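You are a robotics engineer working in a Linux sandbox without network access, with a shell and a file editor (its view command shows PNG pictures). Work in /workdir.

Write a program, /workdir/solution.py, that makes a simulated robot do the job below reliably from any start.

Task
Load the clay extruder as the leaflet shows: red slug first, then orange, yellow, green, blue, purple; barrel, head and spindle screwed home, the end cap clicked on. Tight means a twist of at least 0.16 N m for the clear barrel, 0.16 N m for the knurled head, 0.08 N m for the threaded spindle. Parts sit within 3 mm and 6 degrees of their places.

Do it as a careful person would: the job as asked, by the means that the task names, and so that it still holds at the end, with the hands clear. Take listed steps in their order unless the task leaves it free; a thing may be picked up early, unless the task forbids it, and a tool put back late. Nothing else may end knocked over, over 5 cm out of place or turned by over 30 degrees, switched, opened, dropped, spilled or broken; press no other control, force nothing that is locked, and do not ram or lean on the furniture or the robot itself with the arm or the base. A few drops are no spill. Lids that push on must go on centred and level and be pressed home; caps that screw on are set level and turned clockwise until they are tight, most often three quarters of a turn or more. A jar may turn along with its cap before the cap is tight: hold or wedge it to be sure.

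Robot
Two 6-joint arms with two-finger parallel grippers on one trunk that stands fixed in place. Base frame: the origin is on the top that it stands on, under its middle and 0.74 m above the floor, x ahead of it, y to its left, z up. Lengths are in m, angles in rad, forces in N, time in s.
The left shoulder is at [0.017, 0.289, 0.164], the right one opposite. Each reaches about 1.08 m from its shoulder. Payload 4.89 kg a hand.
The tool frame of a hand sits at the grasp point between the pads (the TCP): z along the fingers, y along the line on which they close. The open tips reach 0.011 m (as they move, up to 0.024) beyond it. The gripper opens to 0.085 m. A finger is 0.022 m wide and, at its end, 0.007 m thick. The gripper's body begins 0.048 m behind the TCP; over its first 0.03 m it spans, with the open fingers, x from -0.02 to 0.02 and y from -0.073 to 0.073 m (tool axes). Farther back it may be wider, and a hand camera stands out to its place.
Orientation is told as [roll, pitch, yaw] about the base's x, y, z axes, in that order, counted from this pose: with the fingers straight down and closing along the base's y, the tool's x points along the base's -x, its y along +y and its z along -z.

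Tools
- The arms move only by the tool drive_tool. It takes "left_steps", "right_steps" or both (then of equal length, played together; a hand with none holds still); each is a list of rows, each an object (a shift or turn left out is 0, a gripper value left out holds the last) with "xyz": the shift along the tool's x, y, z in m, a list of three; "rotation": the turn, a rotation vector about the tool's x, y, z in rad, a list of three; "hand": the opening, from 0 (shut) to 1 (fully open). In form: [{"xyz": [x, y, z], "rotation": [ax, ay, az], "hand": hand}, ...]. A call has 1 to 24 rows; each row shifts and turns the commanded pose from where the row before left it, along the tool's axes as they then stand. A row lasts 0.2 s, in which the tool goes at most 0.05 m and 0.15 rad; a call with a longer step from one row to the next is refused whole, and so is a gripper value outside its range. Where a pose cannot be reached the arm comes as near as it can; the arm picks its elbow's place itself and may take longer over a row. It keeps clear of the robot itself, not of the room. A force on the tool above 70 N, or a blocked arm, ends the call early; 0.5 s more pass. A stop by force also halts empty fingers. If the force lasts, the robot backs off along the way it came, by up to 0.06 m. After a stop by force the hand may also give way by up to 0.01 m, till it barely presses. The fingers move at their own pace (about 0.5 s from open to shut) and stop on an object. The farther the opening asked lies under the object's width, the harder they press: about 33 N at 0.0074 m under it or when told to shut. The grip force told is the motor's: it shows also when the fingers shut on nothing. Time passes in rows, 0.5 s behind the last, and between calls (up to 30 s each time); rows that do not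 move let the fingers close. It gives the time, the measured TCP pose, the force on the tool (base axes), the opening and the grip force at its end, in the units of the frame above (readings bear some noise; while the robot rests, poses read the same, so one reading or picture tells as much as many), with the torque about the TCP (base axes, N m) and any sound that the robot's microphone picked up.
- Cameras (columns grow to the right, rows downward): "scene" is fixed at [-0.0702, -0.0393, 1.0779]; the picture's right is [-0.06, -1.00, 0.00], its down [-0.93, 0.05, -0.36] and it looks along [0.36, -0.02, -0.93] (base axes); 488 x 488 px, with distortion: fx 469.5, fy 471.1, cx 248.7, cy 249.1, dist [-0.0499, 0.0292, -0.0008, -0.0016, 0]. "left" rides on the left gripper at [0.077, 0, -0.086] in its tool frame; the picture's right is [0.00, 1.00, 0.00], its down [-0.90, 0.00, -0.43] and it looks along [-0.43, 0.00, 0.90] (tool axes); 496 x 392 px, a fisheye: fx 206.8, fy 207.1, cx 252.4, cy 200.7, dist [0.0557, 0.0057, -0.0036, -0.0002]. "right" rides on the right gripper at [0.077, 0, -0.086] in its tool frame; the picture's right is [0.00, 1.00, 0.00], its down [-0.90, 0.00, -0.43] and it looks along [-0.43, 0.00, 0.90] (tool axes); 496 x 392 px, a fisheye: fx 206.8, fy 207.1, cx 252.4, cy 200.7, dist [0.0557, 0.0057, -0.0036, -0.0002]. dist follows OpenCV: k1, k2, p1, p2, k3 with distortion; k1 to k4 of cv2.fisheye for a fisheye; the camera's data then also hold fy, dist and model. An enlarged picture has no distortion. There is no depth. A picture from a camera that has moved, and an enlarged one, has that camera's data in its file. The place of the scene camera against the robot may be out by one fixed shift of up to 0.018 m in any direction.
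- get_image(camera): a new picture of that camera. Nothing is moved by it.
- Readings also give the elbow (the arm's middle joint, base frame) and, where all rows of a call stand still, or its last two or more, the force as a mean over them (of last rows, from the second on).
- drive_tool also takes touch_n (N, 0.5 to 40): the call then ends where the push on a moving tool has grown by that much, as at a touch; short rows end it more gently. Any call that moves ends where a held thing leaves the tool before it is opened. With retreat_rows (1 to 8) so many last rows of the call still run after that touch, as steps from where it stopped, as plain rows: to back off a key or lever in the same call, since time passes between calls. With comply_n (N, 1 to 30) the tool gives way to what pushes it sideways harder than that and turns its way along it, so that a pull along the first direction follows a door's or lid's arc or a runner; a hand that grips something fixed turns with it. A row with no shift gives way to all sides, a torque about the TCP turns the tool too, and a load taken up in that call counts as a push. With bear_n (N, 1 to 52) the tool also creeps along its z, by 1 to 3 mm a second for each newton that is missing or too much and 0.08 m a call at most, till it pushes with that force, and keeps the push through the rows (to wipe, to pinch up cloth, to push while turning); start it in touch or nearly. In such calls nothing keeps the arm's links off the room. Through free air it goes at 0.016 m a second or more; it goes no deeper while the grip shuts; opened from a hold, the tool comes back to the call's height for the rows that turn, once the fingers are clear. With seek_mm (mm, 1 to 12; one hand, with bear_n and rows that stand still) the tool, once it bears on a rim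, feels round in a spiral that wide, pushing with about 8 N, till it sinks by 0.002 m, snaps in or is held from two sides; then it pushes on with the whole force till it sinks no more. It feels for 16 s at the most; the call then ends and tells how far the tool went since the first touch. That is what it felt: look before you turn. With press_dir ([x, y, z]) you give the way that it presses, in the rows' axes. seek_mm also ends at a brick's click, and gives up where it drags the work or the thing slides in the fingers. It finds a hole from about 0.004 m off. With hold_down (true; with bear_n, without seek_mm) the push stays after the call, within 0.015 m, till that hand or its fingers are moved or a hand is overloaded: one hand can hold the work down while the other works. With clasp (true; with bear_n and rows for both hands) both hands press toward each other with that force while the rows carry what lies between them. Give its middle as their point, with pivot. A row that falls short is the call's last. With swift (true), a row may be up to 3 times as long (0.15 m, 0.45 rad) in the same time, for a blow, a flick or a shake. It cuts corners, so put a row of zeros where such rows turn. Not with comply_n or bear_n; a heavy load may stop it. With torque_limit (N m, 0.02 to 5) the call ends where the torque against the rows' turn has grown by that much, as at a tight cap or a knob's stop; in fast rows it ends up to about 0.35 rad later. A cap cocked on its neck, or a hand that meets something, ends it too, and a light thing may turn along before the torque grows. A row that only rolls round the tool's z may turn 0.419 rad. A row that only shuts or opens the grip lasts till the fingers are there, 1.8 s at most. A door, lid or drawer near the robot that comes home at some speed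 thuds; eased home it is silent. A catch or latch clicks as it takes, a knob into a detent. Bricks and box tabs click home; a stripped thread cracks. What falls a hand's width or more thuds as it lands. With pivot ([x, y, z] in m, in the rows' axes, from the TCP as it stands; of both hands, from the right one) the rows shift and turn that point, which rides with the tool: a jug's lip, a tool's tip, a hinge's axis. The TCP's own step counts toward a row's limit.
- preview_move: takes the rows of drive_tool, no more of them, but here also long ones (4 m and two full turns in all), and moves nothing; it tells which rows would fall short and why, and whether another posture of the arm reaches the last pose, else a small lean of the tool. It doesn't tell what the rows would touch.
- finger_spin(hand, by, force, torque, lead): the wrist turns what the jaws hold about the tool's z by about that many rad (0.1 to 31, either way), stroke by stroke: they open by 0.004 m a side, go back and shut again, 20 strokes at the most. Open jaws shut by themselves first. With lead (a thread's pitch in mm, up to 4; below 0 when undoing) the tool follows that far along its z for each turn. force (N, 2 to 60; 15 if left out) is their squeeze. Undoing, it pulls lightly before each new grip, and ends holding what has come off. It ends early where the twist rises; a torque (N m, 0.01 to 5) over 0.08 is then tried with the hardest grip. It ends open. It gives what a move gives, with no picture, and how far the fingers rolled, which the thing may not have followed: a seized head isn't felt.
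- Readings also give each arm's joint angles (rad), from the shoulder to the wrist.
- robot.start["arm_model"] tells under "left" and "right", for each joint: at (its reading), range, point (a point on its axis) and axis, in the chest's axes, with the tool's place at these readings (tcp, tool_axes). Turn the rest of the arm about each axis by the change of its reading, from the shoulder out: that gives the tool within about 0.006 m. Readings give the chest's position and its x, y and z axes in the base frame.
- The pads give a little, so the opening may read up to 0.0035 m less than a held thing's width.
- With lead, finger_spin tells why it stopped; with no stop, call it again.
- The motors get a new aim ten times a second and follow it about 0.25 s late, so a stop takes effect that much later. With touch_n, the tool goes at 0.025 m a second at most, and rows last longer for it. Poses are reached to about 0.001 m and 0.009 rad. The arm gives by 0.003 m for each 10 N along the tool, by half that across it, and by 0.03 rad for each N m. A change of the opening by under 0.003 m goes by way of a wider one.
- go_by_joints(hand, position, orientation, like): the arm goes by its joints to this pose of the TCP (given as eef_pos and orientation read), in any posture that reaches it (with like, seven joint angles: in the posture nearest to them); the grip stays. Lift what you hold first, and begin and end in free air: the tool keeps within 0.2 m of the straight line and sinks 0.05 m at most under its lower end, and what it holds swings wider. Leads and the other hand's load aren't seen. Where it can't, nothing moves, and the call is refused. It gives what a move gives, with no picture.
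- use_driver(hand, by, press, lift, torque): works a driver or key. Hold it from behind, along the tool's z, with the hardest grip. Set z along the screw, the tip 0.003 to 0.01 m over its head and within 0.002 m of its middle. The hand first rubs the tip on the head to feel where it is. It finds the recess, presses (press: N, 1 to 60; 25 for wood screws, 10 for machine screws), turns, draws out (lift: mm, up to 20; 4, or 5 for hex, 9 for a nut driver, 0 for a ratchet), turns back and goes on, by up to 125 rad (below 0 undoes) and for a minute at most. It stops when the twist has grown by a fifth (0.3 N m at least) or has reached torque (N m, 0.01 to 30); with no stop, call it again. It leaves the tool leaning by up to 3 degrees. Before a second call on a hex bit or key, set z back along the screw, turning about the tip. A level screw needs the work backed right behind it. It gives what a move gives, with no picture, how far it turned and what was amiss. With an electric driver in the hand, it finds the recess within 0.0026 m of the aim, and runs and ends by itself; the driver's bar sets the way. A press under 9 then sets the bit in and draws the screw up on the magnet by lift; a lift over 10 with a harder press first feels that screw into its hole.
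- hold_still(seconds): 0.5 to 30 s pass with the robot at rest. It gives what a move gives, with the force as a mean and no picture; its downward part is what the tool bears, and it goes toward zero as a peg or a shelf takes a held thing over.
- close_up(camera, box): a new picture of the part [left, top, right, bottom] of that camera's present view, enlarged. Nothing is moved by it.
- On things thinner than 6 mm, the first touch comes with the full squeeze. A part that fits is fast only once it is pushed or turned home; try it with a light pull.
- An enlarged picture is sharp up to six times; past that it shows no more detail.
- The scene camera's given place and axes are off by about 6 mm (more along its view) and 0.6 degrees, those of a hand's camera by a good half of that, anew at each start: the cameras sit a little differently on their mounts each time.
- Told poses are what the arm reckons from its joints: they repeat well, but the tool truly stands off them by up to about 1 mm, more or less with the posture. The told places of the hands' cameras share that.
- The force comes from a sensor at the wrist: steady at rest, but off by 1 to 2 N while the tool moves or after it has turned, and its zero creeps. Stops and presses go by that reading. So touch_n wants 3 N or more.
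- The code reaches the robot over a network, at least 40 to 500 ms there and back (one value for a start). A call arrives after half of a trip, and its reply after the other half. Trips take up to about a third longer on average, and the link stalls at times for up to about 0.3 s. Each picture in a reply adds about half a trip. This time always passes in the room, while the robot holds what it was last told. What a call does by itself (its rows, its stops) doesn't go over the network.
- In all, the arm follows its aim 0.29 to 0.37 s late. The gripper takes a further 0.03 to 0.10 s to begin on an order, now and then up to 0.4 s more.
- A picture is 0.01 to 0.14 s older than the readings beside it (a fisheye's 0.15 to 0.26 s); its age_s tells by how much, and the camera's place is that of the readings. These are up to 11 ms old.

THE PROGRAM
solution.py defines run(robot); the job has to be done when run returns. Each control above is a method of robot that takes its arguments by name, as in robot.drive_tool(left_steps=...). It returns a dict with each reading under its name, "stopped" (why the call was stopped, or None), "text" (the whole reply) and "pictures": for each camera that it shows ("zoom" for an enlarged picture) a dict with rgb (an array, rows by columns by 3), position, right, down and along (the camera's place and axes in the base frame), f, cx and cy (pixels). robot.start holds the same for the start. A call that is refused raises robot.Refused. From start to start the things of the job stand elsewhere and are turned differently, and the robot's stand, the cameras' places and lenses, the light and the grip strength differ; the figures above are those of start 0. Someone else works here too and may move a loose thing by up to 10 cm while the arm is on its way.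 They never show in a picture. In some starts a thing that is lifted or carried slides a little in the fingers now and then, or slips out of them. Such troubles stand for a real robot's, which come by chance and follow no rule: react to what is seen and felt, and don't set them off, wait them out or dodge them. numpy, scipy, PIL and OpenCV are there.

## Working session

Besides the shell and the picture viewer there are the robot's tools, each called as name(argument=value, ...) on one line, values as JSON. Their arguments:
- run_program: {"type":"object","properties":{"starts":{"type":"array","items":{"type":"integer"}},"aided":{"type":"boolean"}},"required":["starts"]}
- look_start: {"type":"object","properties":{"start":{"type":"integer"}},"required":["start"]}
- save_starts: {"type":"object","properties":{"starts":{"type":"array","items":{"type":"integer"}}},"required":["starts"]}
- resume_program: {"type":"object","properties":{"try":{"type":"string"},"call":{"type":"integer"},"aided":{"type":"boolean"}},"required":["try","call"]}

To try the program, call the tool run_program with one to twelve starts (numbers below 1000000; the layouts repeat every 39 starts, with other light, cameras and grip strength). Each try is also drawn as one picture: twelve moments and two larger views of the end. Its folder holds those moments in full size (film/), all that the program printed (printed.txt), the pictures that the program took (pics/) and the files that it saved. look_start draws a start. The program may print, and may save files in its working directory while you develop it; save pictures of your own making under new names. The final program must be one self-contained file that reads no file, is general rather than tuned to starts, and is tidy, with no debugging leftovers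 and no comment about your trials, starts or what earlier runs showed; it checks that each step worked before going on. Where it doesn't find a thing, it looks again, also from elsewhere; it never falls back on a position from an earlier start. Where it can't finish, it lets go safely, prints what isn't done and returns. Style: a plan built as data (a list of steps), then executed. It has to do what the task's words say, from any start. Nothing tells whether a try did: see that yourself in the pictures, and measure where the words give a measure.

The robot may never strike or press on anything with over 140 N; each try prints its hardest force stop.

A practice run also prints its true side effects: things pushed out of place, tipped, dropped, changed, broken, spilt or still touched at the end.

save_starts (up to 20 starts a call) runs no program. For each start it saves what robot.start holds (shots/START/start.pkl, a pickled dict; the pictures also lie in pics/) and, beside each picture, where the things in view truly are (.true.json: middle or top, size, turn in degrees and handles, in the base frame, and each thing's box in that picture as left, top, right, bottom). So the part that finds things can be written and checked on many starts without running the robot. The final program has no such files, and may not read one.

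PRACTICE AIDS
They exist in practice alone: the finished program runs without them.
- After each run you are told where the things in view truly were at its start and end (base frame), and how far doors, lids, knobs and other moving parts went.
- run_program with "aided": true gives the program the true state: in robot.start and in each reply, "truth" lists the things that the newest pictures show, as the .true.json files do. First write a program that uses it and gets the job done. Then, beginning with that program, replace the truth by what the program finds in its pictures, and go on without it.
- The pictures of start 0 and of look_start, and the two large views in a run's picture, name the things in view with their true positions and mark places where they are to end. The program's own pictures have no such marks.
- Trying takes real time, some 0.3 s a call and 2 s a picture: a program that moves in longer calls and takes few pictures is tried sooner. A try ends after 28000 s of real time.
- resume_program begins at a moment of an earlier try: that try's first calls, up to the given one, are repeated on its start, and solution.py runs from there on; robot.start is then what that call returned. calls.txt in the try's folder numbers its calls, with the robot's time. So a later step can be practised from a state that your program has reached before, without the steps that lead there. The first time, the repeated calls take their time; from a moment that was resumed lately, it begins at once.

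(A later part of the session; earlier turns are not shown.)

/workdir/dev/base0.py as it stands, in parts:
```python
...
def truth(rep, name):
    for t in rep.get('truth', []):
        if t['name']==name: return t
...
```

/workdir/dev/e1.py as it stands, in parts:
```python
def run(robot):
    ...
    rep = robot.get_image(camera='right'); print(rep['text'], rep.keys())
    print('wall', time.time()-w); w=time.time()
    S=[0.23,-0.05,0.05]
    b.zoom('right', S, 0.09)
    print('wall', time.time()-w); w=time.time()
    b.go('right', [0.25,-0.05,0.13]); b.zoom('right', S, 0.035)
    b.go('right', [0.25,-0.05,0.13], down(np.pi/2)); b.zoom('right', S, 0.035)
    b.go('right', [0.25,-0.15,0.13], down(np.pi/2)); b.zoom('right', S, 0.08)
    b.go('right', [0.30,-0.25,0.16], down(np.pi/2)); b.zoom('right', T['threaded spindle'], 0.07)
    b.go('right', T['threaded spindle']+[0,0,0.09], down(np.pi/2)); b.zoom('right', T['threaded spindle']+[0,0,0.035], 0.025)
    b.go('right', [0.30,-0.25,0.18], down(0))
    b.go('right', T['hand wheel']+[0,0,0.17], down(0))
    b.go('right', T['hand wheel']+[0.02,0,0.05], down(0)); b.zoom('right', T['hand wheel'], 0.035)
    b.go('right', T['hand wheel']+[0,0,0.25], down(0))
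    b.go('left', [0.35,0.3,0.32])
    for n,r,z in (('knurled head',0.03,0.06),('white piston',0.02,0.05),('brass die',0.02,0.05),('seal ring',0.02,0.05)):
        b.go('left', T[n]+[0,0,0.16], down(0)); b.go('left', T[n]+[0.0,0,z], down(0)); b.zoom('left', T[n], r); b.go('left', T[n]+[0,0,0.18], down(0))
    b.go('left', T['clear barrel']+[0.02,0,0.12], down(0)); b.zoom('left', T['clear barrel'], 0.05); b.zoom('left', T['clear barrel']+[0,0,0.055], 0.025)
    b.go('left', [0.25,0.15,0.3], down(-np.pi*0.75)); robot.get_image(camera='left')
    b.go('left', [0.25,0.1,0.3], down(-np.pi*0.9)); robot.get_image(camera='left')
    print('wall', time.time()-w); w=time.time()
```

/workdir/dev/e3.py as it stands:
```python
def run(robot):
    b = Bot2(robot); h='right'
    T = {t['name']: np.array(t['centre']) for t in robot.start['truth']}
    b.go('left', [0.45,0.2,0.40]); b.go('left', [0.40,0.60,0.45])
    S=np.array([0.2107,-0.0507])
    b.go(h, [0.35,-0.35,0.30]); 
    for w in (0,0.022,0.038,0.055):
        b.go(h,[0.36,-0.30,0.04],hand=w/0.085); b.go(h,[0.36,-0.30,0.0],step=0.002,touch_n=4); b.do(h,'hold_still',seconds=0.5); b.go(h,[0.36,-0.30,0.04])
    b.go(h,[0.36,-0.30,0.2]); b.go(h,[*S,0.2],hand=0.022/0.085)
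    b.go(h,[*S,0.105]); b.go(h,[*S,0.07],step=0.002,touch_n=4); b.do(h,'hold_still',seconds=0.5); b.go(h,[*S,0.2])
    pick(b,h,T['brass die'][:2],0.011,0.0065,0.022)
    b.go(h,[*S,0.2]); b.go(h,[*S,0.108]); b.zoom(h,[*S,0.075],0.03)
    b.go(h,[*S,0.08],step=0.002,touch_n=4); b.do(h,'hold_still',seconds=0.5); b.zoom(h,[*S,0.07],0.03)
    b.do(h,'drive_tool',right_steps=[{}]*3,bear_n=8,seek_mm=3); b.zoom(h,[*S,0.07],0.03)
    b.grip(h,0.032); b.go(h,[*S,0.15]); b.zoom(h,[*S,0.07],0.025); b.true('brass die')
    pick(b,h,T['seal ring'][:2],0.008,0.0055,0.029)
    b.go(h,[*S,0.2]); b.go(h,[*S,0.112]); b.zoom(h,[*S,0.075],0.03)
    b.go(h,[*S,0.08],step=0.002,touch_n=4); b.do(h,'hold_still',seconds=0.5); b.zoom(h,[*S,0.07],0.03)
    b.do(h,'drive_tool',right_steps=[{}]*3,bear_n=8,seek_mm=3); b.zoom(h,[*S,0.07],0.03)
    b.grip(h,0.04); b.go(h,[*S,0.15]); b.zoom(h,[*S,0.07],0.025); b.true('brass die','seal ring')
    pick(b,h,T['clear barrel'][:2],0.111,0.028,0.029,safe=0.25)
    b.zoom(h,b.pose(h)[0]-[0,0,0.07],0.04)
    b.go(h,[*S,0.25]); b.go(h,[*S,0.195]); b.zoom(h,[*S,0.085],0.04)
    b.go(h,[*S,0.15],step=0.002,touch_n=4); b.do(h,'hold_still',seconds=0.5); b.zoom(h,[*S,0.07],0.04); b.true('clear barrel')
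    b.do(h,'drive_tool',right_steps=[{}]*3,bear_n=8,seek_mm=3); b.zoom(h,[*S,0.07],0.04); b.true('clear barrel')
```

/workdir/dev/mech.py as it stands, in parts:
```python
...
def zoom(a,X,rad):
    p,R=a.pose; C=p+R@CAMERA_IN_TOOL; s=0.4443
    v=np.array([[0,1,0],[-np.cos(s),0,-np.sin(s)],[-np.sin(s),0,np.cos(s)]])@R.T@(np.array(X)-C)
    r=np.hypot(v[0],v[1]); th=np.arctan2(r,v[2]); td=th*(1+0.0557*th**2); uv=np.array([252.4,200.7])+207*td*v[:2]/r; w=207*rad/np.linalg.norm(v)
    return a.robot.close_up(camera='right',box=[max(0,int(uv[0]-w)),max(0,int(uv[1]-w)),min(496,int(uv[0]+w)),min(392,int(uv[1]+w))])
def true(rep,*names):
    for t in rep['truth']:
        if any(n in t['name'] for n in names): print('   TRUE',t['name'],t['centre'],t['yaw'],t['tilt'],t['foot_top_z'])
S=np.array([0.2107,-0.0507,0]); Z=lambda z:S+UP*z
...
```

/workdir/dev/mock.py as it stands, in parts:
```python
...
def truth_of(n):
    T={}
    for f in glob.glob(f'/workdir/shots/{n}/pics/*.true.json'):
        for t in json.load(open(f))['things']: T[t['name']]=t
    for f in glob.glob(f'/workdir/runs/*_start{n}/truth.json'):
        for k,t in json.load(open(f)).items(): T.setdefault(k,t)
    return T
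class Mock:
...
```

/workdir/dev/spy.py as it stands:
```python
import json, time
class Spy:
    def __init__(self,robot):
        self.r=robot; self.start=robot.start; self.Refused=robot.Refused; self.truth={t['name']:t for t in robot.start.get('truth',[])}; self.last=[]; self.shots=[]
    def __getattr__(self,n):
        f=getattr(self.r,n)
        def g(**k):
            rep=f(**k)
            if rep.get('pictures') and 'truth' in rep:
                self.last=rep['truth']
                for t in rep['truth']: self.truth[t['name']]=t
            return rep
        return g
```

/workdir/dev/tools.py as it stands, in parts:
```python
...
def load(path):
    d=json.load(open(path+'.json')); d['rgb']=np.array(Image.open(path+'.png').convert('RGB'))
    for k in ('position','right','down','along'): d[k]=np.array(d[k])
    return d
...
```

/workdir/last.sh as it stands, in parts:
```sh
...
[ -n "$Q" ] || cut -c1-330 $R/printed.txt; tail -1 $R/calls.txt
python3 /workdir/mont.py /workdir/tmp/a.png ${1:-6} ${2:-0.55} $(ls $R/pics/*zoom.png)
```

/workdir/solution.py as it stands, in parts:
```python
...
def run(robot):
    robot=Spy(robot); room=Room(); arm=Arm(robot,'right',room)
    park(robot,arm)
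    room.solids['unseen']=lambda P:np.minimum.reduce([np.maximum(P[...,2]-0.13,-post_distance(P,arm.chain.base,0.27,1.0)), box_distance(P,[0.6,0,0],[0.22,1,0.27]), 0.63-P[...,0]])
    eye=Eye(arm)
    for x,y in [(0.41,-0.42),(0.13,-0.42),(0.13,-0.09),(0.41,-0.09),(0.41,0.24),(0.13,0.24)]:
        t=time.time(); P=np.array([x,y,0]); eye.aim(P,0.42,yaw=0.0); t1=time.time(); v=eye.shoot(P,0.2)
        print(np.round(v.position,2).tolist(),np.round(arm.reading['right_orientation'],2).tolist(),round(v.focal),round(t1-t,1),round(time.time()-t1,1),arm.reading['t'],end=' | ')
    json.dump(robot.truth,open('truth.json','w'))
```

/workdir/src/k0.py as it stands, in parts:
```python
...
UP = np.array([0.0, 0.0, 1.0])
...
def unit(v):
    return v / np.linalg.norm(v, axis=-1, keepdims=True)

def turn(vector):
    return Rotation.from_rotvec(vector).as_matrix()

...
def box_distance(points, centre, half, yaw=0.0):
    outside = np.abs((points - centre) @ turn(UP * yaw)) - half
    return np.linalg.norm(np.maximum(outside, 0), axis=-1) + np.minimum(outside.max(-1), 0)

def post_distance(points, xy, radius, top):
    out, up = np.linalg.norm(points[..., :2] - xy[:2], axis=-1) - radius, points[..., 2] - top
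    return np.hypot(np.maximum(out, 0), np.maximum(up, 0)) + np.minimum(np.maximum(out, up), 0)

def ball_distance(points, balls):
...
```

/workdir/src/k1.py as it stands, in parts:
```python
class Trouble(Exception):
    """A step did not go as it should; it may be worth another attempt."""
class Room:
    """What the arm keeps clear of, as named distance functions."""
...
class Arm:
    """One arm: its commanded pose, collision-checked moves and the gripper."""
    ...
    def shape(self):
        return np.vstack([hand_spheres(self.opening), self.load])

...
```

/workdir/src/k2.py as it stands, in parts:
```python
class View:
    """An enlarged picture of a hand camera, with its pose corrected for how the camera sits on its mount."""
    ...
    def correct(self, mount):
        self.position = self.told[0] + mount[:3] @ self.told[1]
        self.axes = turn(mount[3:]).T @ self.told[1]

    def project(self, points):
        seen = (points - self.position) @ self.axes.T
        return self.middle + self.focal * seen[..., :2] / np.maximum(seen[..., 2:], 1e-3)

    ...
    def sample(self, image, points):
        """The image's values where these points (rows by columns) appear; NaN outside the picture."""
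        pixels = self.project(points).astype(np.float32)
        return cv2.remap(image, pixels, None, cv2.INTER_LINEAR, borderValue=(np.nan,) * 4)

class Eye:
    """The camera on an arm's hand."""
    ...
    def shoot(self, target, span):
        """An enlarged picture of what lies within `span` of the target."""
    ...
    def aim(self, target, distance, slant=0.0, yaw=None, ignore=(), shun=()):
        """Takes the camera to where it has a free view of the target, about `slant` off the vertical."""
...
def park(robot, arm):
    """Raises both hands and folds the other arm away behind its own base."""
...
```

```bash
cd /workdir && cat > src/k3.py <<'EOF'

def likeness(view, colour, grey):
    """How well each pixel has this colour, from 0 to 1. `grey` is the camera's tint on colourless things."""
    tint, wanted = view.tones[..., 1:] - grey, np.array(COLOURS[colour])
    strength = np.clip(tint @ wanted / (wanted @ wanted + 1e-6), 0.75, 1.7)
    off = np.linalg.norm(tint - strength[..., None] * wanted, axis=-1) / (0.1 + 0.08 * np.linalg.norm(wanted))
    return np.float32(1 / (1 + off ** 4))

def across(axis):
    first = unit(np.cross(axis, [1.0, 0.0, 0.0] if abs(axis[0]) < 0.8 else [0.0, 1.0, 0.0]))
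    return np.array([first, np.cross(axis, first)])

def rim(pose, radius, height, count):
    angles = np.linspace(0, 2 * np.pi, count, endpoint=False)
    outward = np.stack([np.cos(angles), np.sin(angles)], 1) @ across(pose.axis)
    return pose.face + height * pose.axis + radius * outward, outward

def outline(part, pose, camera, whole=True):
    """The part's edges that show from the camera: points, tangents and kinds (FACE, BORE, SIDE)."""
    found = []
    for radius, low, high in part.body if whole else part.body[:1]:
        for height, way in ((high, 1), (low, -1))[:1 + whole]:
            points, outward = rim(pose, radius, height, 48)
            sight = unit(camera - points)
            open_end = way * (sight @ pose.axis) > 0.1
            shows = open_end | ((sight * outward).sum(1) > 0.05)
            kind = FACE if open_end.all() and height in part.body[0][1:] and radius == part.radius else SIDE
            found.append((points[shows], np.cross(pose.axis, outward[shows]), kind))
        sight = camera - pose.face - (low + high) / 2 * pose.axis
        aside = np.linalg.norm(np.cross(pose.axis, sight))
        count = int(8 * min((high - low) / radius, 4) * aside / np.linalg.norm(sight))
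        for way in (1, -1) if whole and count else ():
            heights = np.linspace(low, high, count + 2)[1:-1, None]
            points = pose.face + heights * pose.axis + way * radius * np.cross(pose.axis, sight) / aside
            found.append((points, np.tile(pose.axis, (count, 1)), SIDE))
    if part.bore and unit(camera - pose.face) @ pose.axis > 0.3:
        points, outward = rim(pose, part.bore, 0.0, 36)
        found.append((points, np.cross(pose.axis, outward), BORE))
    points, tangents, kinds = zip(*found)
    return np.vstack(points), np.vstack(tangents), np.repeat(kinds, [len(each) for each in points])

def edge_field(tones, step):
    """Per pixel, the direction of the edge there as a doubled angle, about 1 long on a clear edge."""
    tones = np.nan_to_num(cv2.GaussianBlur(tones * EDGE_WEIGHTS, (0, 0), 0.8), nan=np.inf, posinf=np.inf)
    with np.errstate(invalid='ignore'):
        down, right = np.gradient(tones, axis=(0, 1))
        xx, yy, xy = (right * right).sum(2), (down * down).sum(2), (right * down).sum(2)
        field = np.dstack([xx - yy, 2 * xy]) / (xx + yy + step ** 2)[..., None]
    return np.nan_to_num(field, posinf=0, neginf=0).astype(np.float32)

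def search(view, part, near, reach, axes, grey, whole=True):
    """Slides the part's outline over the view, level with `near`, for each axis. Gives (score, pose), best first."""
    step = min(part.radius / 15, 0.0007)
    half = int((reach + 1.5 * (part.extent if whole else part.radius)) / step)
    rows, columns = np.mgrid[-half:half + 1, -half:half + 1]
    level = near + step * np.dstack([columns, rows, 0 * rows])
    field = edge_field(view.sample(view.tones, level), 0.035)
    paint = np.nan_to_num(view.sample(likeness(view, part.colour, grey), level))
    camera = view.position if whole else near + 0.4 * UP

    def flatten(points):
        sight = points - camera
        return (camera + sight * (near[2] - camera[2]) / sight[:, 2:] - near)[:, :2] / step

    found = []
    for axis in axes:
        pose = part.resting(near, axis)
        points, tangents, kinds = outline(part, pose, camera, whole)
        pixels = flatten(points)
        along = unit(flatten(points + 1e-4 * tangents) - pixels)
        size = int(np.abs(pixels).max()) + 7
        pixels = np.round(pixels + size).astype(int)
        normal = np.stack([along[:, 1] ** 2 - along[:, 0] ** 2, -2 * along[:, 0] * along[:, 1]], 1)
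        weight = np.where(kinds == SIDE, 0.6, 1.0)[:, None]
        edges = np.zeros((2 * size + 1, 2 * size + 1, 2), np.float32)
        np.add.at(edges, (pixels[:, 1], pixels[:, 0]), normal * weight / weight.sum())
        patch = np.zeros(edges.shape[:2], np.uint8)
        own = kinds == FACE if part.metal and (kinds == FACE).any() else kinds != BORE
        cv2.fillConvexPoly(patch, cv2.convexHull(pixels[own]), 1)
        border = cv2.dilate(patch, np.ones((11, 11))) - cv2.dilate(patch, np.ones((3, 3)))
        if (kinds == BORE).any():
            cv2.fillConvexPoly(patch, cv2.convexHull(pixels[kinds == BORE]), 0)
        inside, outside, *lines = (cv2.filter2D(image, -1, np.float32(kernel), borderType=cv2.BORDER_CONSTANT)
                                   for image, kernel in ((paint, patch / patch.sum()), (paint, border / border.sum()),
                                                         (field[..., 0], edges[..., 0]), (field[..., 1], edges[..., 1])))
        score = part.score(lines[0] + lines[1], inside, outside, axis)
        score[np.maximum(np.abs(rows), np.abs(columns)) * step > reach] = 0
        for _ in range(1 if whole else 3):
            row, column = np.unravel_index(score.argmax(), score.shape)
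            found.append((float(score[row, column]), Pose(pose.face + level[row, column] - near, axis)))
            cv2.circle(score, (int(column), int(row)), int(part.radius / step), 0, -1)
    return sorted(found, key=lambda each: -each[0])

def find_edges(view, points, tangents, band):
    """For each point of an outline: the strongest edge within `band` of it, its normal and how clear it is."""
    pixels = view.project(points)
    along = unit(view.project(points + 1e-4 * tangents) - pixels)
    normals = along[:, ::-1] * [1, -1]
    scale = view.focal / np.linalg.norm(points.mean(0) - view.position)
    offsets = np.linspace(-1, 1, 41) * (band + 0.0002) * scale
    strips = [pixels[:, None] + offsets[:, None] * normals[:, None] + aside * 0.0003 * scale * along[:, None]
              for aside in (-1, 0, 1)]
    strip = np.mean([cv2.remap(view.tones, np.float32(each), None, cv2.INTER_LINEAR, borderValue=(np.nan,) * 4)
                     for each in strips], 0) * EDGE_WEIGHTS
    lag = int(np.clip(round(0.0002 * scale / (offsets[1] - offsets[0])), 1, 8))
    change = np.nan_to_num(np.linalg.norm(strip[:, 2 * lag:] - strip[:, :-2 * lag], axis=2))
    offsets, each = offsets[lag:-lag], np.arange(len(points))
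    best = np.clip((change * (1 - 0.4 * (offsets / offsets[-1]) ** 2)).argmax(1), 1, len(offsets) - 2)
    before, peak, after = (change[each, best + i] for i in (-1, 0, 1))
    finer = np.clip(0.5 * (after - before) / np.maximum(2 * peak - before - after, 1e-6), -1, 1)
    clear = peak ** 2 / (peak ** 2 + 0.08 ** 2) * (peak > 1.3 * np.median(change, axis=1))
    return pixels + (offsets[best] + finer * (offsets[1] - offsets[0]))[:, None] * normals, normals / scale, clear

def refine(part, pose, views, slack, whole=True, bands=(0.002, 0.001, 0.0007), mount=None):
    """Fits the part's outline to the views' edges; with `mount`, the camera's seat too, in place.

    `slack` is how far the pose may be off: in x, y and z, and in its tilt. Gives the pose and, per view, the share
    of its face, bore and side edges that were found where they belong.
    """
    first, sideways = pose, across(pose.axis)
    spread = np.r_[slack, slack[-1], 0.0003, [] if mount is None else np.repeat([0.003, 0.006], 3)]
    guess = np.zeros(len(spread))

    def gaps(x, matches):
        x = x * spread
        swing = turn(x[3:5] @ sideways)
        for view, (points, outward, _, edges, normals, _) in zip(views, matches):
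            if mount is not None:
                view.correct(x[6:])
            moved = (points + x[5] * outward) @ swing.T + first.face + x[:3]
            yield ((view.project(moved) - edges) * normals).sum(1)

    def misfit(x, matches):
        off = np.concatenate(list(gaps(x, matches))) / 0.00015
        weight = np.concatenate([match[5] * np.where(match[2] == SIDE, 0.3, 1.0) for match in matches])
        return np.r_[np.sign(off) * np.sqrt(0.2 * weight * np.log1p(off ** 2)), x]

    for band in bands:
        matches, swing = [], turn(guess[3:5] * spread[3:5] @ sideways)
        for view in views:
            points, tangents, kinds = outline(part, pose, view.position, whole)
            outward = np.cross(tangents, pose.axis) * (kinds == FACE)[:, None]
            matches.append(((points - pose.face) @ swing, outward @ swing, kinds,
                            *find_edges(view, points, tangents, band)))
        guess = least_squares(misfit, guess, args=(matches,), diff_step=None, max_nfev=25).x
        pose = Pose(first.face + guess[:3] * spread[:3], turn(guess[3:5] * spread[3:5] @ sideways) @ first.axis)
    if mount is not None:
        mount[:] = guess[6:] * spread[6:]
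    fits = [(np.abs(gap) < 0.0004) * match[5] for gap, match in zip(gaps(guess, matches), matches)]
    return pose, np.array([[fit[match[2] == kind].mean() if kind in match[2] else np.nan for kind in (FACE, BORE, SIDE)]
                           for fit, match in zip(fits, matches)])

def find_shape(layer, step, inside, outside, yaws):
    """The best place and yaw in a map for a shape: 1 within the `inside` boxes and 0 within the `outside` ones."""
    size = int(max(np.abs(box).max() for box in inside + outside) * 1.2 / step) + 4
    offsets = step * np.moveaxis(np.mgrid[-size:size + 1, -size:size + 1], 0, -1)
    best = (-np.inf,)
    for yaw in yaws:
        local = offsets @ turn(UP * yaw)[:2, :2]
        masks = [np.any([((local >= box[0::2]) & (local <= box[1::2])).all(-1) for box in boxes], 0)
                 for boxes in (inside, outside)]
        score = cv2.filter2D(layer, -1, np.float32(masks[0] / masks[0].sum() - masks[1] / masks[1].sum()))
        cell = np.unravel_index(score.argmax(), score.shape)
        best = max(best, (float(score[cell]), cell, yaw))
    return best
EOF
cat > src/kp.py <<'EOF'

FACE, BORE, SIDE = range(3)
EDGE_WEIGHTS = np.float32([1.0, 1.3, 1.3])
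COLOURS = {'grey': (0.0, 0.0), 'wood': (0.15, -0.26), 'steel blue': (-0.1, 0.04), 'brass': (0.2, -0.75),
           'red': (0.95, 0.0), 'orange': (0.55, -0.55), 'yellow': (0.14, -0.84), 'green': (-0.57, -0.38),
           'teal': (-0.63, 0.04), 'blue': (-0.29, 0.49), 'purple': (0.35, 0.61)}

class Pose(NamedTuple):
    """Where a round part is: the middle of its top face, and its axis from foot to top."""
    face: np.ndarray
    axis: np.ndarray

    @property
    def tilt(self):
        return float(np.arccos(np.clip(self.axis[2], -1, 1)))

class Part(NamedTuple):
    """A round part. Heights count from the top face of its first section, which is the one that is gripped."""
    name: str
    colour: str
    body: tuple
    bore: float = 0.0
    grip: float = 0.006
    metal: bool = False

    @property
    def radius(self):
        return self.body[0][0]

    @property
    def height(self):
        return -min(low for _, low, _ in self.body)

    @property
    def extent(self):
        return float(np.hypot(self.height, self.radius))

    def resting(self, near, axis):
        """The pose with this axis that rests on the same ground as an upright one with its face at `near`."""
        flat = np.sqrt(max(1 - axis[2] ** 2, 0))
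        lowest = min(min(low * axis[2], high * axis[2]) - radius * flat for radius, low, high in self.body)
        return Pose(near + [*(axis[:2] * self.height / 2), -self.height - lowest], axis)

    def score(self, edges, inside, outside, axis):
        if self.colour == 'grey':
            return edges * (0.4 + 0.6 * inside)
        return 0.5 * (edges * inside + inside - outside)

def slug(colour):
    return Part(colour + ' slug', colour, ((0.0105, -0.012, 0.0),))

SOCKET = Part('socket', 'grey', ((0.0148, -0.012, 0.0),), 0.0115, metal=True)
DIE = Part('die', 'brass', ((0.0108, -0.011, 0.0),), 0.00485, 0.0065, metal=True)
RING = Part('seal ring', 'grey', ((0.01425, -0.008, 0.0),), 0.01125, 0.0055)
BARREL = Part('barrel', 'grey', ((0.014, -0.012, 0.0), (0.0135, -0.089, -0.012), (0.019, -0.111, -0.089)),
              0.01125, 0.028, metal=True)
SLUGS = [slug(colour) for colour in ('red', 'orange', 'yellow', 'green', 'blue', 'purple')]
PISTON = Part('piston', 'grey', ((0.0109, -0.016, 0.0),))
HEAD = Part('head', 'grey', ((0.01875, -0.022, 0.0),), 0.0045, 0.017, metal=True)
SPINDLE = Part('spindle', 'grey', ((0.011, -0.01, 0.0), (0.004, 0.0, 0.021), (0.004, -0.082, -0.01)), 0.0, 0.011,
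               metal=True)
WHEEL = Part('hand wheel', 'grey', ((0.027, -0.012, 0.0),), 0.00475, 0.008)
CAP = Part('end cap', 'teal', ((0.009, -0.012, 0.0),), 0.0, 0.007)
PARTS = [DIE, RING, BARREL, *SLUGS, PISTON, HEAD, SPINDLE, WHEEL, CAP]
EOF
sed -i '1i from typing import NamedTuple\n' src/k0.py
cat > dev/off.py <<'EOF'
for _f in ('k0','kp','k1','k2','k3'): exec(open(f'/workdir/src/{_f}.py').read())
exec(open('/workdir/dev/mock.py').read())
from PIL import Image
import time, warnings; warnings.simplefilter('ignore')
def loadpic(f):
    d=json.load(open(f[:-4]+'.json')); d['rgb']=np.array(Image.open(f).convert('RGB')); return d
def loadview(f,mount=np.zeros(6)):
    p=loadpic(f); v=View(p,mount); v.rgb=p['rgb']; return v
TN={'die':'brass die','barrel':'clear barrel','piston':'white piston','head':'knurled head','spindle':'threaded spindle','end cap':'teal end cap'}
def tname(p): return TN.get(p.name,p.name.replace(' slug',' clay slug'))
def draw(v,part,pose,im=None,col=(255,0,0)):
    im=v.rgb.copy() if im is None else im
    for u in v.project(outline(part,pose,v.position)[0]): cv2.circle(im,(int(round(u[0])),int(round(u[1]))),1,col,-1)
    return im
def sheet(ims,cols,scale=0.5,out='/workdir/tmp/a.png'):
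    ims=[cv2.resize(i,None,fx=scale,fy=scale,interpolation=cv2.INTER_AREA) for i in ims]; h=max(i.shape[0] for i in ims); w=max(i.shape[1] for i in ims)
    S=np.zeros((h*-(-len(ims)//cols),w*cols,3),np.uint8)
    for k,i in enumerate(ims): S[k//cols*h:k//cols*h+i.shape[0],k%cols*w:k%cols*w+i.shape[1]]=i
    Image.fromarray(S).save(out)
EOF
cat > tmp/c.py <<'EOF'
exec(open('dev/off.py').read())
T=truth_of(1); V=[loadview(f) for f in sorted(glob.glob('runs/021_start1/pics/*zoom.png'))]
C=[(0.41,-0.42),(0.13,-0.42),(0.13,-0.09),(0.41,-0.09),(0.41,0.24),(0.13,0.24)]
grey=np.median([np.median(v.tones[...,1:],(0,1)) for v in V],0)-COLOURS['wood']; print(grey)
for p in [SOCKET]+PARTS:
    t=time.time(); z={'socket':0.062,'spindle':0.088}.get(p.name,p.height); F=[]
    for v,c in zip(V,C): F+=search(v,p,np.r_[c,z],0.21,[UP],grey,whole=False)
    F.sort(key=lambda e:-e[0]); c=np.array(T[tname(p)]['centre'][:2]) if p is not SOCKET else np.zeros(2)
    print(f'{p.name:12s}',round(time.time()-t,2),[(round(s,2),int(1000*np.linalg.norm(q.face[:2]-c))) for s,q in F[:5]], F[0][1].face if p is SOCKET else '')
EOF
python3 tmp/c.py
```

```text
[-0.097 -0.036]
socket       1.24 [(0.65, 267), (0.61, 274), (0.57, 137), (0.43, 133), (0.37, 389)] [ 0.262 -0.051  0.062]
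die          1.3 [(0.84, 6), (0.76, 9), (0.68, 354), (0.1, 19), (0.07, 15)] 
seal ring    1.31 [(0.61, 7), (0.58, 98), (0.58, 135), (0.5, 268), (0.46, 360)] 
barrel       1.32 [(0.72, 7), (0.6, 221), (0.53, 292), (0.51, 266), (0.46, 27)] 
red slug     1.28 [(0.82, 5), (0.12, 14), (0.03, 6), (0.01, 177), (0.01, 172)] 
orange slug  1.31 [(0.87, 2), (0.83, 10), (0.15, 241), (0.13, 238), (0.11, 195)] 
yellow slug  1.27 [(0.92, 5), (0.81, 362), (0.65, 356), (0.09, 11), (0.09, 370)] 
green slug   1.02 [(0.8, 7), (0.78, 3), (0.06, 10), (0.06, 6), (0.05, 7)] 
blue slug    1.03 [(0.8, 5), (0.04, 456), (0.04, 15), (0.04, 5), (0.04, 469)] 
purple slug  1.0 [(0.84, 5), (0.12, 191), (0.1, 201), (0.01, 246), (0.01, 348)] 
piston       1.01 [(0.91, 6), (0.7, 491), (0.56, 247), (0.55, 284), (0.53, 499)] 
head         1.17 [(0.95, 3), (0.86, 7), (0.45, 151), (0.44, 143), (0.41, 407)] 
spindle      1.14 [(0.71, 6), (0.69, 658), (0.68, 667), (0.62, 200), (0.57, 193)] 
hand wheel   1.14 [(0.79, 4), (0.34, 332), (0.33, 189), (0.33, 332), (0.3, 250)] 
end cap      1.6 [(0.83, 9), (0.8, 6), (0.46, 476), (0.39, 349), (0.39, 338)] 
```

```bash
cd /workdir && python3 - <<'EOF'
s=open('src/k3.py').read()
a=s.index('def refine('); b=s.index('def find_shape(')
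s=s[:a]+'''def refine(part, pose, views, slack, whole=True, bands=(0.002, 0.001, 0.0007)):
    """Fits the part's outline to the views' edges. `slack` is how far the pose may be off in x, y, z and tilt.

    Gives the pose and, per view, the share of its face, bore and side edges that were found where they belong.
    """
    first, sideways = pose, across(pose.axis)
    spread = np.r_[slack, slack[-1], 0.0002]
    guess = np.zeros(6)

    def gaps(x, matches):
        x = x * spread
        swing = turn(x[3:5] @ sideways)
        for view, (points, outward, _, edges, normals, _) in zip(views, matches):
            moved = (points + x[5] * outward) @ swing.T + first.face + x[:3]
            yield ((view.project(moved) - edges) * normals).sum(1)

    def misfit(x, matches):
        off = np.concatenate(list(gaps(x, matches))) / 0.00015
        weight = np.concatenate([match[5] * np.where(match[2] == SIDE, 0.3, 1.0) for match in matches])
        return np.r_[np.sign(off) * np.sqrt(0.2 * weight * np.log1p(off ** 2)), x]

    for band in bands:
        matches, swing = [], turn(guess[3:5] * spread[3:5] @ sideways)
        for view in views:
            points, tangents, kinds = outline(part, pose, view.position, whole)
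            outward = np.cross(tangents, pose.axis) * (kinds == FACE)[:, None]
            matches.append(((points - pose.face) @ swing, outward @ swing, kinds,
                            *find_edges(view, points, tangents, band)))
        guess = least_squares(misfit, guess, args=(matches,), method='lm').x
        pose = Pose(first.face + guess[:3] * spread[:3], turn(guess[3:5] * spread[3:5] @ sideways) @ first.axis)
    fits = [(np.abs(gap) < 0.0004) * match[5] for gap, match in zip(gaps(guess, matches), matches)]
    return pose, np.array([[fit[match[2] == kind].mean() if kind in match[2] else np.nan for kind in (FACE, BORE, SIDE)]
                           for fit, match in zip(fits, matches)])

'''+s[b:]
open('src/k3.py','w').write(s)
s=open('src/kp.py').read()
s=s.replace('''    def score(self''','''    def distance(self, pose, points):
        up = (points - pose.face) @ pose.axis
        out = np.sqrt(np.maximum(((points - pose.face) ** 2).sum(-1) - up ** 2, 0))
        return np.min([corner_distance(out - radius, np.maximum(up - high, low - up))
                       for radius, low, high in self.body], 0)

    def score(self''')
open('src/kp.py','w').write(s)
s=open('src/k0.py').read()
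s=s.replace('''def post_distance(points, xy, radius, top):
    out, up = np.linalg.norm(points[..., :2] - xy[:2], axis=-1) - radius, points[..., 2] - top
    return np.hypot(np.maximum(out, 0), np.maximum(up, 0)) + np.minimum(np.maximum(out, up), 0)
''','''def corner_distance(out, up):
    return np.hypot(np.maximum(out, 0), np.maximum(up, 0)) + np.minimum(np.maximum(out, up), 0)

def post_distance(points, xy, radius, top):
    return corner_distance(np.linalg.norm(points[..., :2] - xy[:2], axis=-1) - radius, points[..., 2] - top)
''')
open('src/k0.py','w').write(s)
EOF
cat > src/k4.py <<'EOF'

SURVEY = np.array([[0.42, -0.42, 0], [0.24, -0.44, 0], [0.12, -0.18, 0], [0.41, -0.09, 0], [0.41, 0.22, 0],
                   [0.13, 0.16, 0]])
SOCKET_TOP = 0.062

class Bench:
    """What is known of the table: the fixtures, the loose parts and where the camera sits."""

    def __init__(self, arm, eye):
        self.arm, self.eye, self.solids = arm, eye, arm.room.solids
        self.poses, self.overview, self.grey, self.socket = {}, [], None, None

    def note(self, part, pose):
        self.poses[part] = pose
        self.solids[part.name] = lambda points: part.distance(pose, points) - 0.001

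    def forget(self, part):
        self.poses.pop(part, None)
        self.solids.pop(part.name, None)

    def survey(self, slant=0.0, yaw=0.0):
        self.overview = []
        for spot in SURVEY:
            self.eye.aim(spot, 0.42, slant, yaw)
            self.overview.append((self.eye.shoot(spot, 0.2), spot))
        tints = np.concatenate([view.tones[::4, ::4, 1:].reshape(-1, 2) for view, _ in self.overview])
        self.grey = np.median(tints, 0) - COLOURS['wood']

    def find_fixtures(self):
        """Finds the extruder's stand, the tile and the leaflet in the overview."""
        step = 0.002
        level = np.dstack(np.meshgrid(np.arange(0.0, 0.7, step), np.arange(-0.6, 0.4, step), 0.004, indexing='ij'))
        other, light = [], []
        for view, _ in self.overview:
            wood = likeness(view, 'wood', self.grey)
            other.append(view.sample(1 - wood, level))
            light.append(view.sample(np.float32(view.tones[..., 0] > np.median(view.tones[wood > 0.5, 0])), level))
        other = np.nan_to_num(np.fmin.reduce(other))
        dark = 1 - np.nan_to_num(np.fmax.reduce(light))

        def rectangle(layer, back, front, side, yaws):
            around = [(back - 0.015, back, -side, side), (front, front + 0.015, -side, side),
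                      (back, front, -side - 0.015, -side), (back, front, side, side + 0.015)]
            return find_shape(layer, step, [(back, front, -side, side)], around, yaws)

        few = np.radians(np.arange(-20, 21, 2))
        stand = rectangle(other * dark * (level[..., 0] > 0.11), -0.039, 0.056, 0.06, few)
        tile = rectangle(other * (1 - dark), -0.0575, 0.0575, 0.085, np.radians(np.arange(-90, 90, 3)))
        leaflet = find_shape(other, step, [(0.0, 0.04, -0.21, 0.21)],
                             [(-0.025, 0.0, -0.25, 0.25), (0.0, 0.03, -0.26, -0.22), (0.0, 0.03, 0.22, 0.26)], few)
        if min(stand[0], leaflet[0]) < 0.35:
            raise Trouble('the stand or the leaflet was not found')
        self.socket, self.stand_yaw = level[stand[1]] * [1, 1, 0] + SOCKET_TOP * UP, stand[2]
        edge, back = level[leaflet[1]], turn(UP * leaflet[2])[:, 0]
        self.solids['leaflet'] = lambda points: np.maximum(
            box_distance(points, edge + 0.1 * back, [0.105, 0.22, 0.27], leaflet[2]),
            (points - edge) @ (0.45 * UP - 0.893 * back) - 0.01)
        self.solids['wall'] = lambda points: edge[0] + 0.19 - points[..., 0]
        if tile[0] > 0.35:
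            self.solids['tile'] = lambda points: box_distance(points, level[tile[1]] * [1, 1, 0],
                                                              [0.0575, 0.085, 0.0055], tile[2])
        self.solids['plate'] = lambda points: box_distance(self.on_stand(points), [0.0085, 0, 0], [0.0475, 0.06, 0.0075])
        self.solids['stand'] = lambda points: np.minimum(
            box_distance(self.on_stand(points), [0.0105, 0, 0], [0.037, 0.023, 0.051]),
            post_distance(points, self.socket, 0.015, SOCKET_TOP))
        return [(round(s, 2), level[c].round(3).tolist(), round(np.degrees(y))) for s, c, y in (stand, tile, leaflet)]

    def on_stand(self, points):
        return (points - self.socket * [1, 1, 0]) @ turn(UP * self.stand_yaw)

    def calibrate(self):
        """Looks at the socket from several sides, which tells both where it is and how the camera sits."""
        views, pixels = [], []
        for distance, slant, yaw in ((0.28, 0.0, 0.0), (0.15, 0.4, 0.0), (0.15, 0.0, 1.6), (0.28, 0.4, 1.6),
                                     (0.15, 0.4, -1.6), (0.15, 0.0, -1.6)):
            self.eye.aim(self.socket, distance, slant, yaw, ignore=('stand',))
            view = self.eye.shoot(self.socket, 0.035)
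            _, pose = search(view, SOCKET, self.socket, 0.015, [UP], self.grey, whole=False)[0]
            pose, fit = refine(SOCKET, pose, [view], [0.002, 0.002, 0.004, 0.001], whole=False)
            if fit[0, FACE] > 0.4:
                views.append(view)
                pixels.append(view.project(pose.face))
        if len(views) < 4:
            raise Trouble('the socket was not found')
        spread = np.repeat([0.003, 0.006, 0.01], [3, 3, 2])

        def misfit(x):
            socket, off = self.socket + np.r_[x[6:] * spread[6:], 0], []
            for view, pixel in zip(views, pixels):
                view.correct(x[:6] * spread[:6])
                off.append((view.project(socket) - pixel) / view.focal * np.linalg.norm(socket - view.position))
            return np.r_[np.ravel(off) / 0.00025, x]

        result = least_squares(misfit, np.zeros(8), loss='soft_l1', f_scale=2)
        self.eye.mount = result.x[:6] * spread[:6]
        self.socket = self.socket + np.r_[result.x[6:] * spread[6:], 0]
        for view, _ in self.overview:
            view.correct(self.eye.mount)
        return len(views), (result.fun[:-8] * 0.25).round(1).tolist()
EOF
cat > dev/s2.py <<'EOF'
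TN={'die':'brass die','barrel':'clear barrel','piston':'white piston','head':'knurled head','spindle':'threaded spindle','end cap':'teal end cap'}
def tname(p): return TN.get(p.name,p.name.replace(' slug',' clay slug'))
def run(robot):
    robot=Spy(robot); room=Room(); arm=Arm(robot,'right',room)
    park(robot,arm)
    room.solids['unseen']=lambda P:np.minimum.reduce([np.maximum(P[...,2]-0.13,-post_distance(P,arm.chain.base,0.27,1.0)), box_distance(P,[0.6,0,0],[0.22,1,0.27]), 0.63-P[...,0]])
    eye=Eye(arm); b=Bench(arm,eye); b.survey(); log=[b.find_fixtures()]
    room.solids['unseen']=lambda P:np.maximum(P[...,2]-0.125,-post_distance(P,arm.chain.base,0.27,1.0))
    log.append(b.calibrate()); del room.solids['unseen']
    T=dict(robot.truth); out=dict(truth=T,mount=eye.mount.tolist(),socket=b.socket.tolist(),log=log,looks=[])
    for p in PARTS:
        if tname(p) not in T: continue
        t=T[tname(p)]; P=np.r_[t['centre'][:2],t['foot_top_z'][1]]
        room.solids[p.name]=(lambda P,r:lambda X:post_distance(X,P,r,P[2]))(P,0.07 if t['tilt']>30 and p is BARREL else p.radius+0.004)
    k=12
    for p in PARTS:
        if tname(p) not in T: print('no truth',p.name); continue
        t=robot.truth[tname(p)]; P=np.r_[t['centre'][:2],t['foot_top_z'][1]-(0.021 if p is SPINDLE else 0)]
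        try:
            eye.aim(P,0.23 if P[2]<0.05 else 0.17,0.0,ignore=(p.name,)); span=0.045 if p.height<0.05 or t['tilt']<30 else 0.09
            v=eye.shoot(P,span); k+=1; t1=robot.truth[tname(p)]
            eye.aim(P,0.17,0.4,ignore=(p.name,),shun=[v]); eye.shoot(P,span-0.005); k+=1
            out['looks'].append([p.name,k-2,P.tolist(),t1,robot.truth[tname(p)]])
        except Trouble as e: print(p.name,e)
    json.dump(out,open('data.json','w')); json.dump(T,open('truth.json','w'))
EOF
cat > build.sh <<'EOF'
#!/bin/bash
cd /workdir; cat src/k0.py src/kp.py src/k1.py src/k2.py src/k3.py src/k4.py $(ls src/k5.py src/k6.py 2>/dev/null) "$@" > solution.py; python3 -m py_compile solution.py && rm -rf __pycache__
EOF
chmod +x build.sh; ./build.sh dev/spy.py dev/s2.py; sed -i "s/'k2','k3')/'k2','k3','k4')/" dev/off.py
cat > tmp/c.py <<'EOF'
exec(open('dev/off.py').read())
V=[loadview(f) for f in sorted(glob.glob('runs/021_start1/pics/*zoom.png'))]
robot=Mock(1); room=Room(); arm=Arm(robot,'right',room); park(robot,arm); eye=Eye(arm); b=Bench(arm,eye)
t=time.time(); b.survey(); print(time.time()-t, [v.position for v,_ in b.overview])
b.overview=list(zip(V,SURVEY)); b.grey=np.array([-0.097,-0.036]); t=time.time(); print(b.find_fixtures(),time.time()-t)
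V=[loadview(f) for f in sorted(glob.glob('runs/005_start0/pics/*zoom.png'))[:8]]; ims=[]
for v in V:
    S=np.array([0.21,-0.05,0.062]); s,pose=search(v,SOCKET,S,0.015,[UP],b.grey,whole=False)[0]; t=time.time()
    pose,fit=refine(SOCKET,pose,[v],[0.002,0.002,0.004,0.001],whole=False); print(round(s,2),pose.face*1000,fit,round(time.time()-t,2)); ims.append(draw(v,SOCKET,pose))
sheet(ims,4,0.8)
EOF
python3 tmp/c.py
```

```text
0.7357022762298584 [array([ 0.42, -0.42,  0.42]), array([ 0.24, -0.44,  0.42]), array([ 0.12, -0.18,  0.42]), array([ 0.41, -0.09,  0.42]), array([0.41, 0.22, 0.42]), array([0.13, 0.16, 0.42])]
[(0.72, [0.266, -0.052, 0.004], -2), (0.6, [0.22, -0.272, 0.004], -6), (0.84, [0.48, -0.042, 0.004], -2)] 1.5188014507293701
0.65 [209.246 -47.723  63.137] [[0.978 0.523   nan]] 0.02
0.64 [213.083 -48.118  63.305] [[0.98  0.752   nan]] 0.02
0.64 [206.991 -51.325  64.783] [[0.974 0.516   nan]] 0.02
0.62 [207.368 -52.339  66.02 ] [[0.984 0.55    nan]] 0.01
0.69 [208.923 -48.006  64.883] [[0.966 0.616   nan]] 0.02
0.71 [212.182 -48.035  64.912] [[0.986 0.788   nan]] 0.02
0.69 [208.974 -48.197  64.564] [[0.986 0.642   nan]] 0.01
0.73 [209.007 -48.471  65.041] [[0.986 0.552   nan]] 0.01
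```

View /workdir/tmp/a.png

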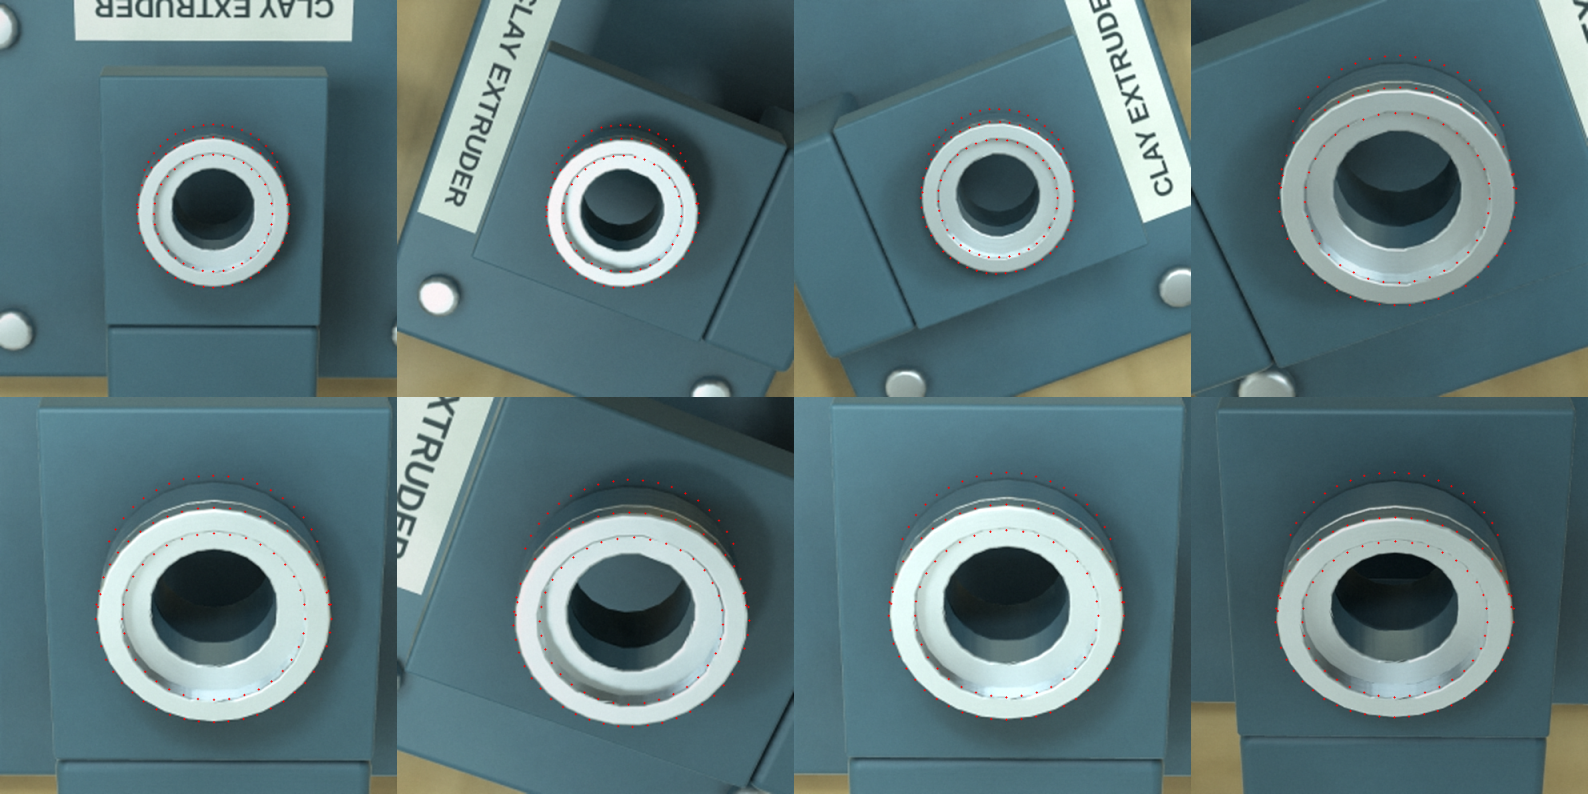

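run_program(starts=[8,11], aided=true)

```text
start 8: the program ran to its end; ended at 148 s after 91 calls; force stops 0; side effects: none; picture: runs/022_start8/film.png
truly, at the start (base frame, m): brass die middle [0.166, -0.044, 0.006], turned -14.0 degrees; seal ring middle [0.348, -0.107, 0.004], turned -94.0 degrees; red clay slug middle [0.412, -0.228, 0.006], turned 42.0 degrees; orange clay slug middle [0.4, -0.312, 0.006], turned -45.0 degrees; yellow clay slug middle [0.225, -0.164, 0.012], turned -109.0 degrees; green clay slug middle [0.076, -0.104, 0.006], turned -18.0 degrees; blue clay slug middle [0.134, -0.253, 0.012], turned 14.0 degrees; purple clay slug middle [0.428, -0.08, 0.006], turned 76.0 degrees; white piston middle [0.361, 0.046, 0.008], turned 149.0 degrees; hand wheel middle [0.31, -0.314, 0.006], turned 51.0 degrees; clear barrel middle [0.199, 0.213, 0.017], turned -108.0 degrees; knurled head middle [0.345, 0.218, 0.011], turned 178.0 degrees; threaded spindle middle [0.312, -0.191, 0.058], turned -114.0 degrees; teal end cap middle [0.28, 0.102, 0.008], turned -30.0 degrees; extruder leaflet middle [0.563, -0.042, 0.133], turned -89.0 degrees; drilled pine block middle [0.312, -0.191, 0.018], turned -114.0 degrees
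truly, at the end (base frame, m): brass die middle [0.166, -0.044, 0.006], turned -14.0 degrees; seal ring middle [0.348, -0.107, 0.004], turned -94.0 degrees; red clay slug middle [0.412, -0.228, 0.006], turned 42.0 degrees; orange clay slug middle [0.4, -0.312, 0.006], turned -45.0 degrees; yellow clay slug middle [0.225, -0.164, 0.012], turned -109.0 degrees; green clay slug middle [0.076, -0.104, 0.006], turned -18.0 degrees; blue clay slug middle [0.134, -0.253, 0.012], turned 14.0 degrees; purple clay slug middle [0.428, -0.08, 0.006], turned 76.0 degrees; white piston middle [0.361, 0.046, 0.008], turned 149.0 degrees; hand wheel middle [0.31, -0.314, 0.006], turned 51.0 degrees; clear barrel middle [0.199, 0.213, 0.017], turned -108.0 degrees; knurled head middle [0.345, 0.218, 0.011], turned 178.0 degrees; threaded spindle middle [0.312, -0.191, 0.058], turned -114.0 degrees; teal end cap middle [0.28, 0.102, 0.008], turned -30.0 degrees; drilled pine block middle [0.312, -0.191, 0.018], turned -114.0 degrees; gear cover middle [0.23, 0.38, 0.013], turned -90.0 degrees

start 11: the program ran to its end; ended at 146 s after 93 calls; force stops 0; side effects: none; picture: runs/022_start11/film.png
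truly, at the start (base frame, m): brass die middle [0.294, 0.191, 0.006], turned -118.0 degrees; seal ring middle [0.206, -0.108, 0.004], turned -117.0 degrees; red clay slug middle [0.258, -0.129, 0.011], turned 89.0 degrees; orange clay slug middle [0.433, -0.34, 0.006], turned 103.0 degrees; yellow clay slug middle [0.375, 0.034, 0.006], turned -11.0 degrees; green clay slug middle [0.132, -0.17, 0.006], turned -32.0 degrees; blue clay slug middle [0.431, -0.122, 0.006], turned -72.0 degrees; purple clay slug middle [0.392, -0.167, 0.006], turned -69.0 degrees; white piston middle [0.116, -0.079, 0.008], turned -49.0 degrees; hand wheel middle [0.451, -0.454, 0.006], turned -139.0 degrees; clear barrel middle [0.411, 0.169, 0.056], turned -178.0 degrees; knurled head middle [0.06, 0.093, 0.011], turned 5.0 degrees; threaded spindle middle [0.409, -0.243, 0.058], turned -103.0 degrees; teal end cap middle [0.298, 0.247, 0.008], turned -130.0 degrees; extruder leaflet middle [0.594, -0.076, 0.133], turned -92.0 degrees; drilled pine block middle [0.409, -0.243, 0.018], turned -103.0 degrees
truly, at the end (base frame, m): brass die middle [0.294, 0.191, 0.006], turned -118.0 degrees; seal ring middle [0.206, -0.108, 0.004], turned -117.0 degrees; red clay slug middle [0.258, -0.129, 0.011], turned 89.0 degrees; orange clay slug middle [0.433, -0.34, 0.006], turned 103.0 degrees; yellow clay slug middle [0.375, 0.034, 0.006], turned -11.0 degrees; green clay slug middle [0.132, -0.17, 0.006], turned -32.0 degrees; blue clay slug middle [0.431, -0.122, 0.006], turned -72.0 degrees; purple clay slug middle [0.392, -0.167, 0.006], turned -69.0 degrees; white piston middle [0.116, -0.079, 0.008], turned -49.0 degrees; hand wheel middle [0.451, -0.454, 0.006], turned -139.0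 degrees; clear barrel middle [0.411, 0.169, 0.056], turned -178.0 degrees; knurled head middle [0.06, 0.093, 0.011], turned 5.0 degrees; threaded spindle middle [0.409, -0.243, 0.058], turned -103.0 degrees; teal end cap middle [0.298, 0.247, 0.008], turned -130.0 degrees; gear cover middle [0.28, 0.33, 0.013], turned -90.0 degrees; thumb nut middle [0.315, 0.407, 0.009], turned 90.0 degrees
```

```bash
cd /workdir; for r in $(ls -d runs/* | tail -2); do python3 -c "
import json;d=json.load(open('$r/data.json'));print(d['log'],d['mount'],d['socket'],len(d['looks']))"; done
```

```text
[[[0.76, [0.308, -0.102, 0.004], 2], [0.87, [0.276, -0.302, 0.004], 0], [0.86, [0.494, -0.076, 0.004], -2]], [6, [-0.0, -0.1, -0.0, 0.2, 0.1, -0.1, 0.0, 0.1, 0.1, 0.1, -0.1, -0.1]]] [0.0023251918621431866, 0.00615085816062749, -0.003828308842366542, 0.007901310073102711, -0.00048095625640190594, -0.0019080250991921335] [0.3089258475980026, -0.10078337097838215, 0.062] 14
[[[0.67, [0.256, -0.05, 0.004], 2], [0.79, [0.166, -0.212, 0.004], 0], [0.82, [0.466, -0.042, 0.004], 0]], [6, [0.1, 0.1, -0.0, 0.1, 0.2, -0.2, -0.1, -0.0, 0.0, 0.3, -0.3, -0.4]]] [-0.001618688632716018, 0.003994608224422993, 0.004237746952669354, 0.011047489567195031, -0.0022179827135184126, 0.007027057654053782] [0.2600064600712859, -0.05200435811843235, 0.062] 14
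```

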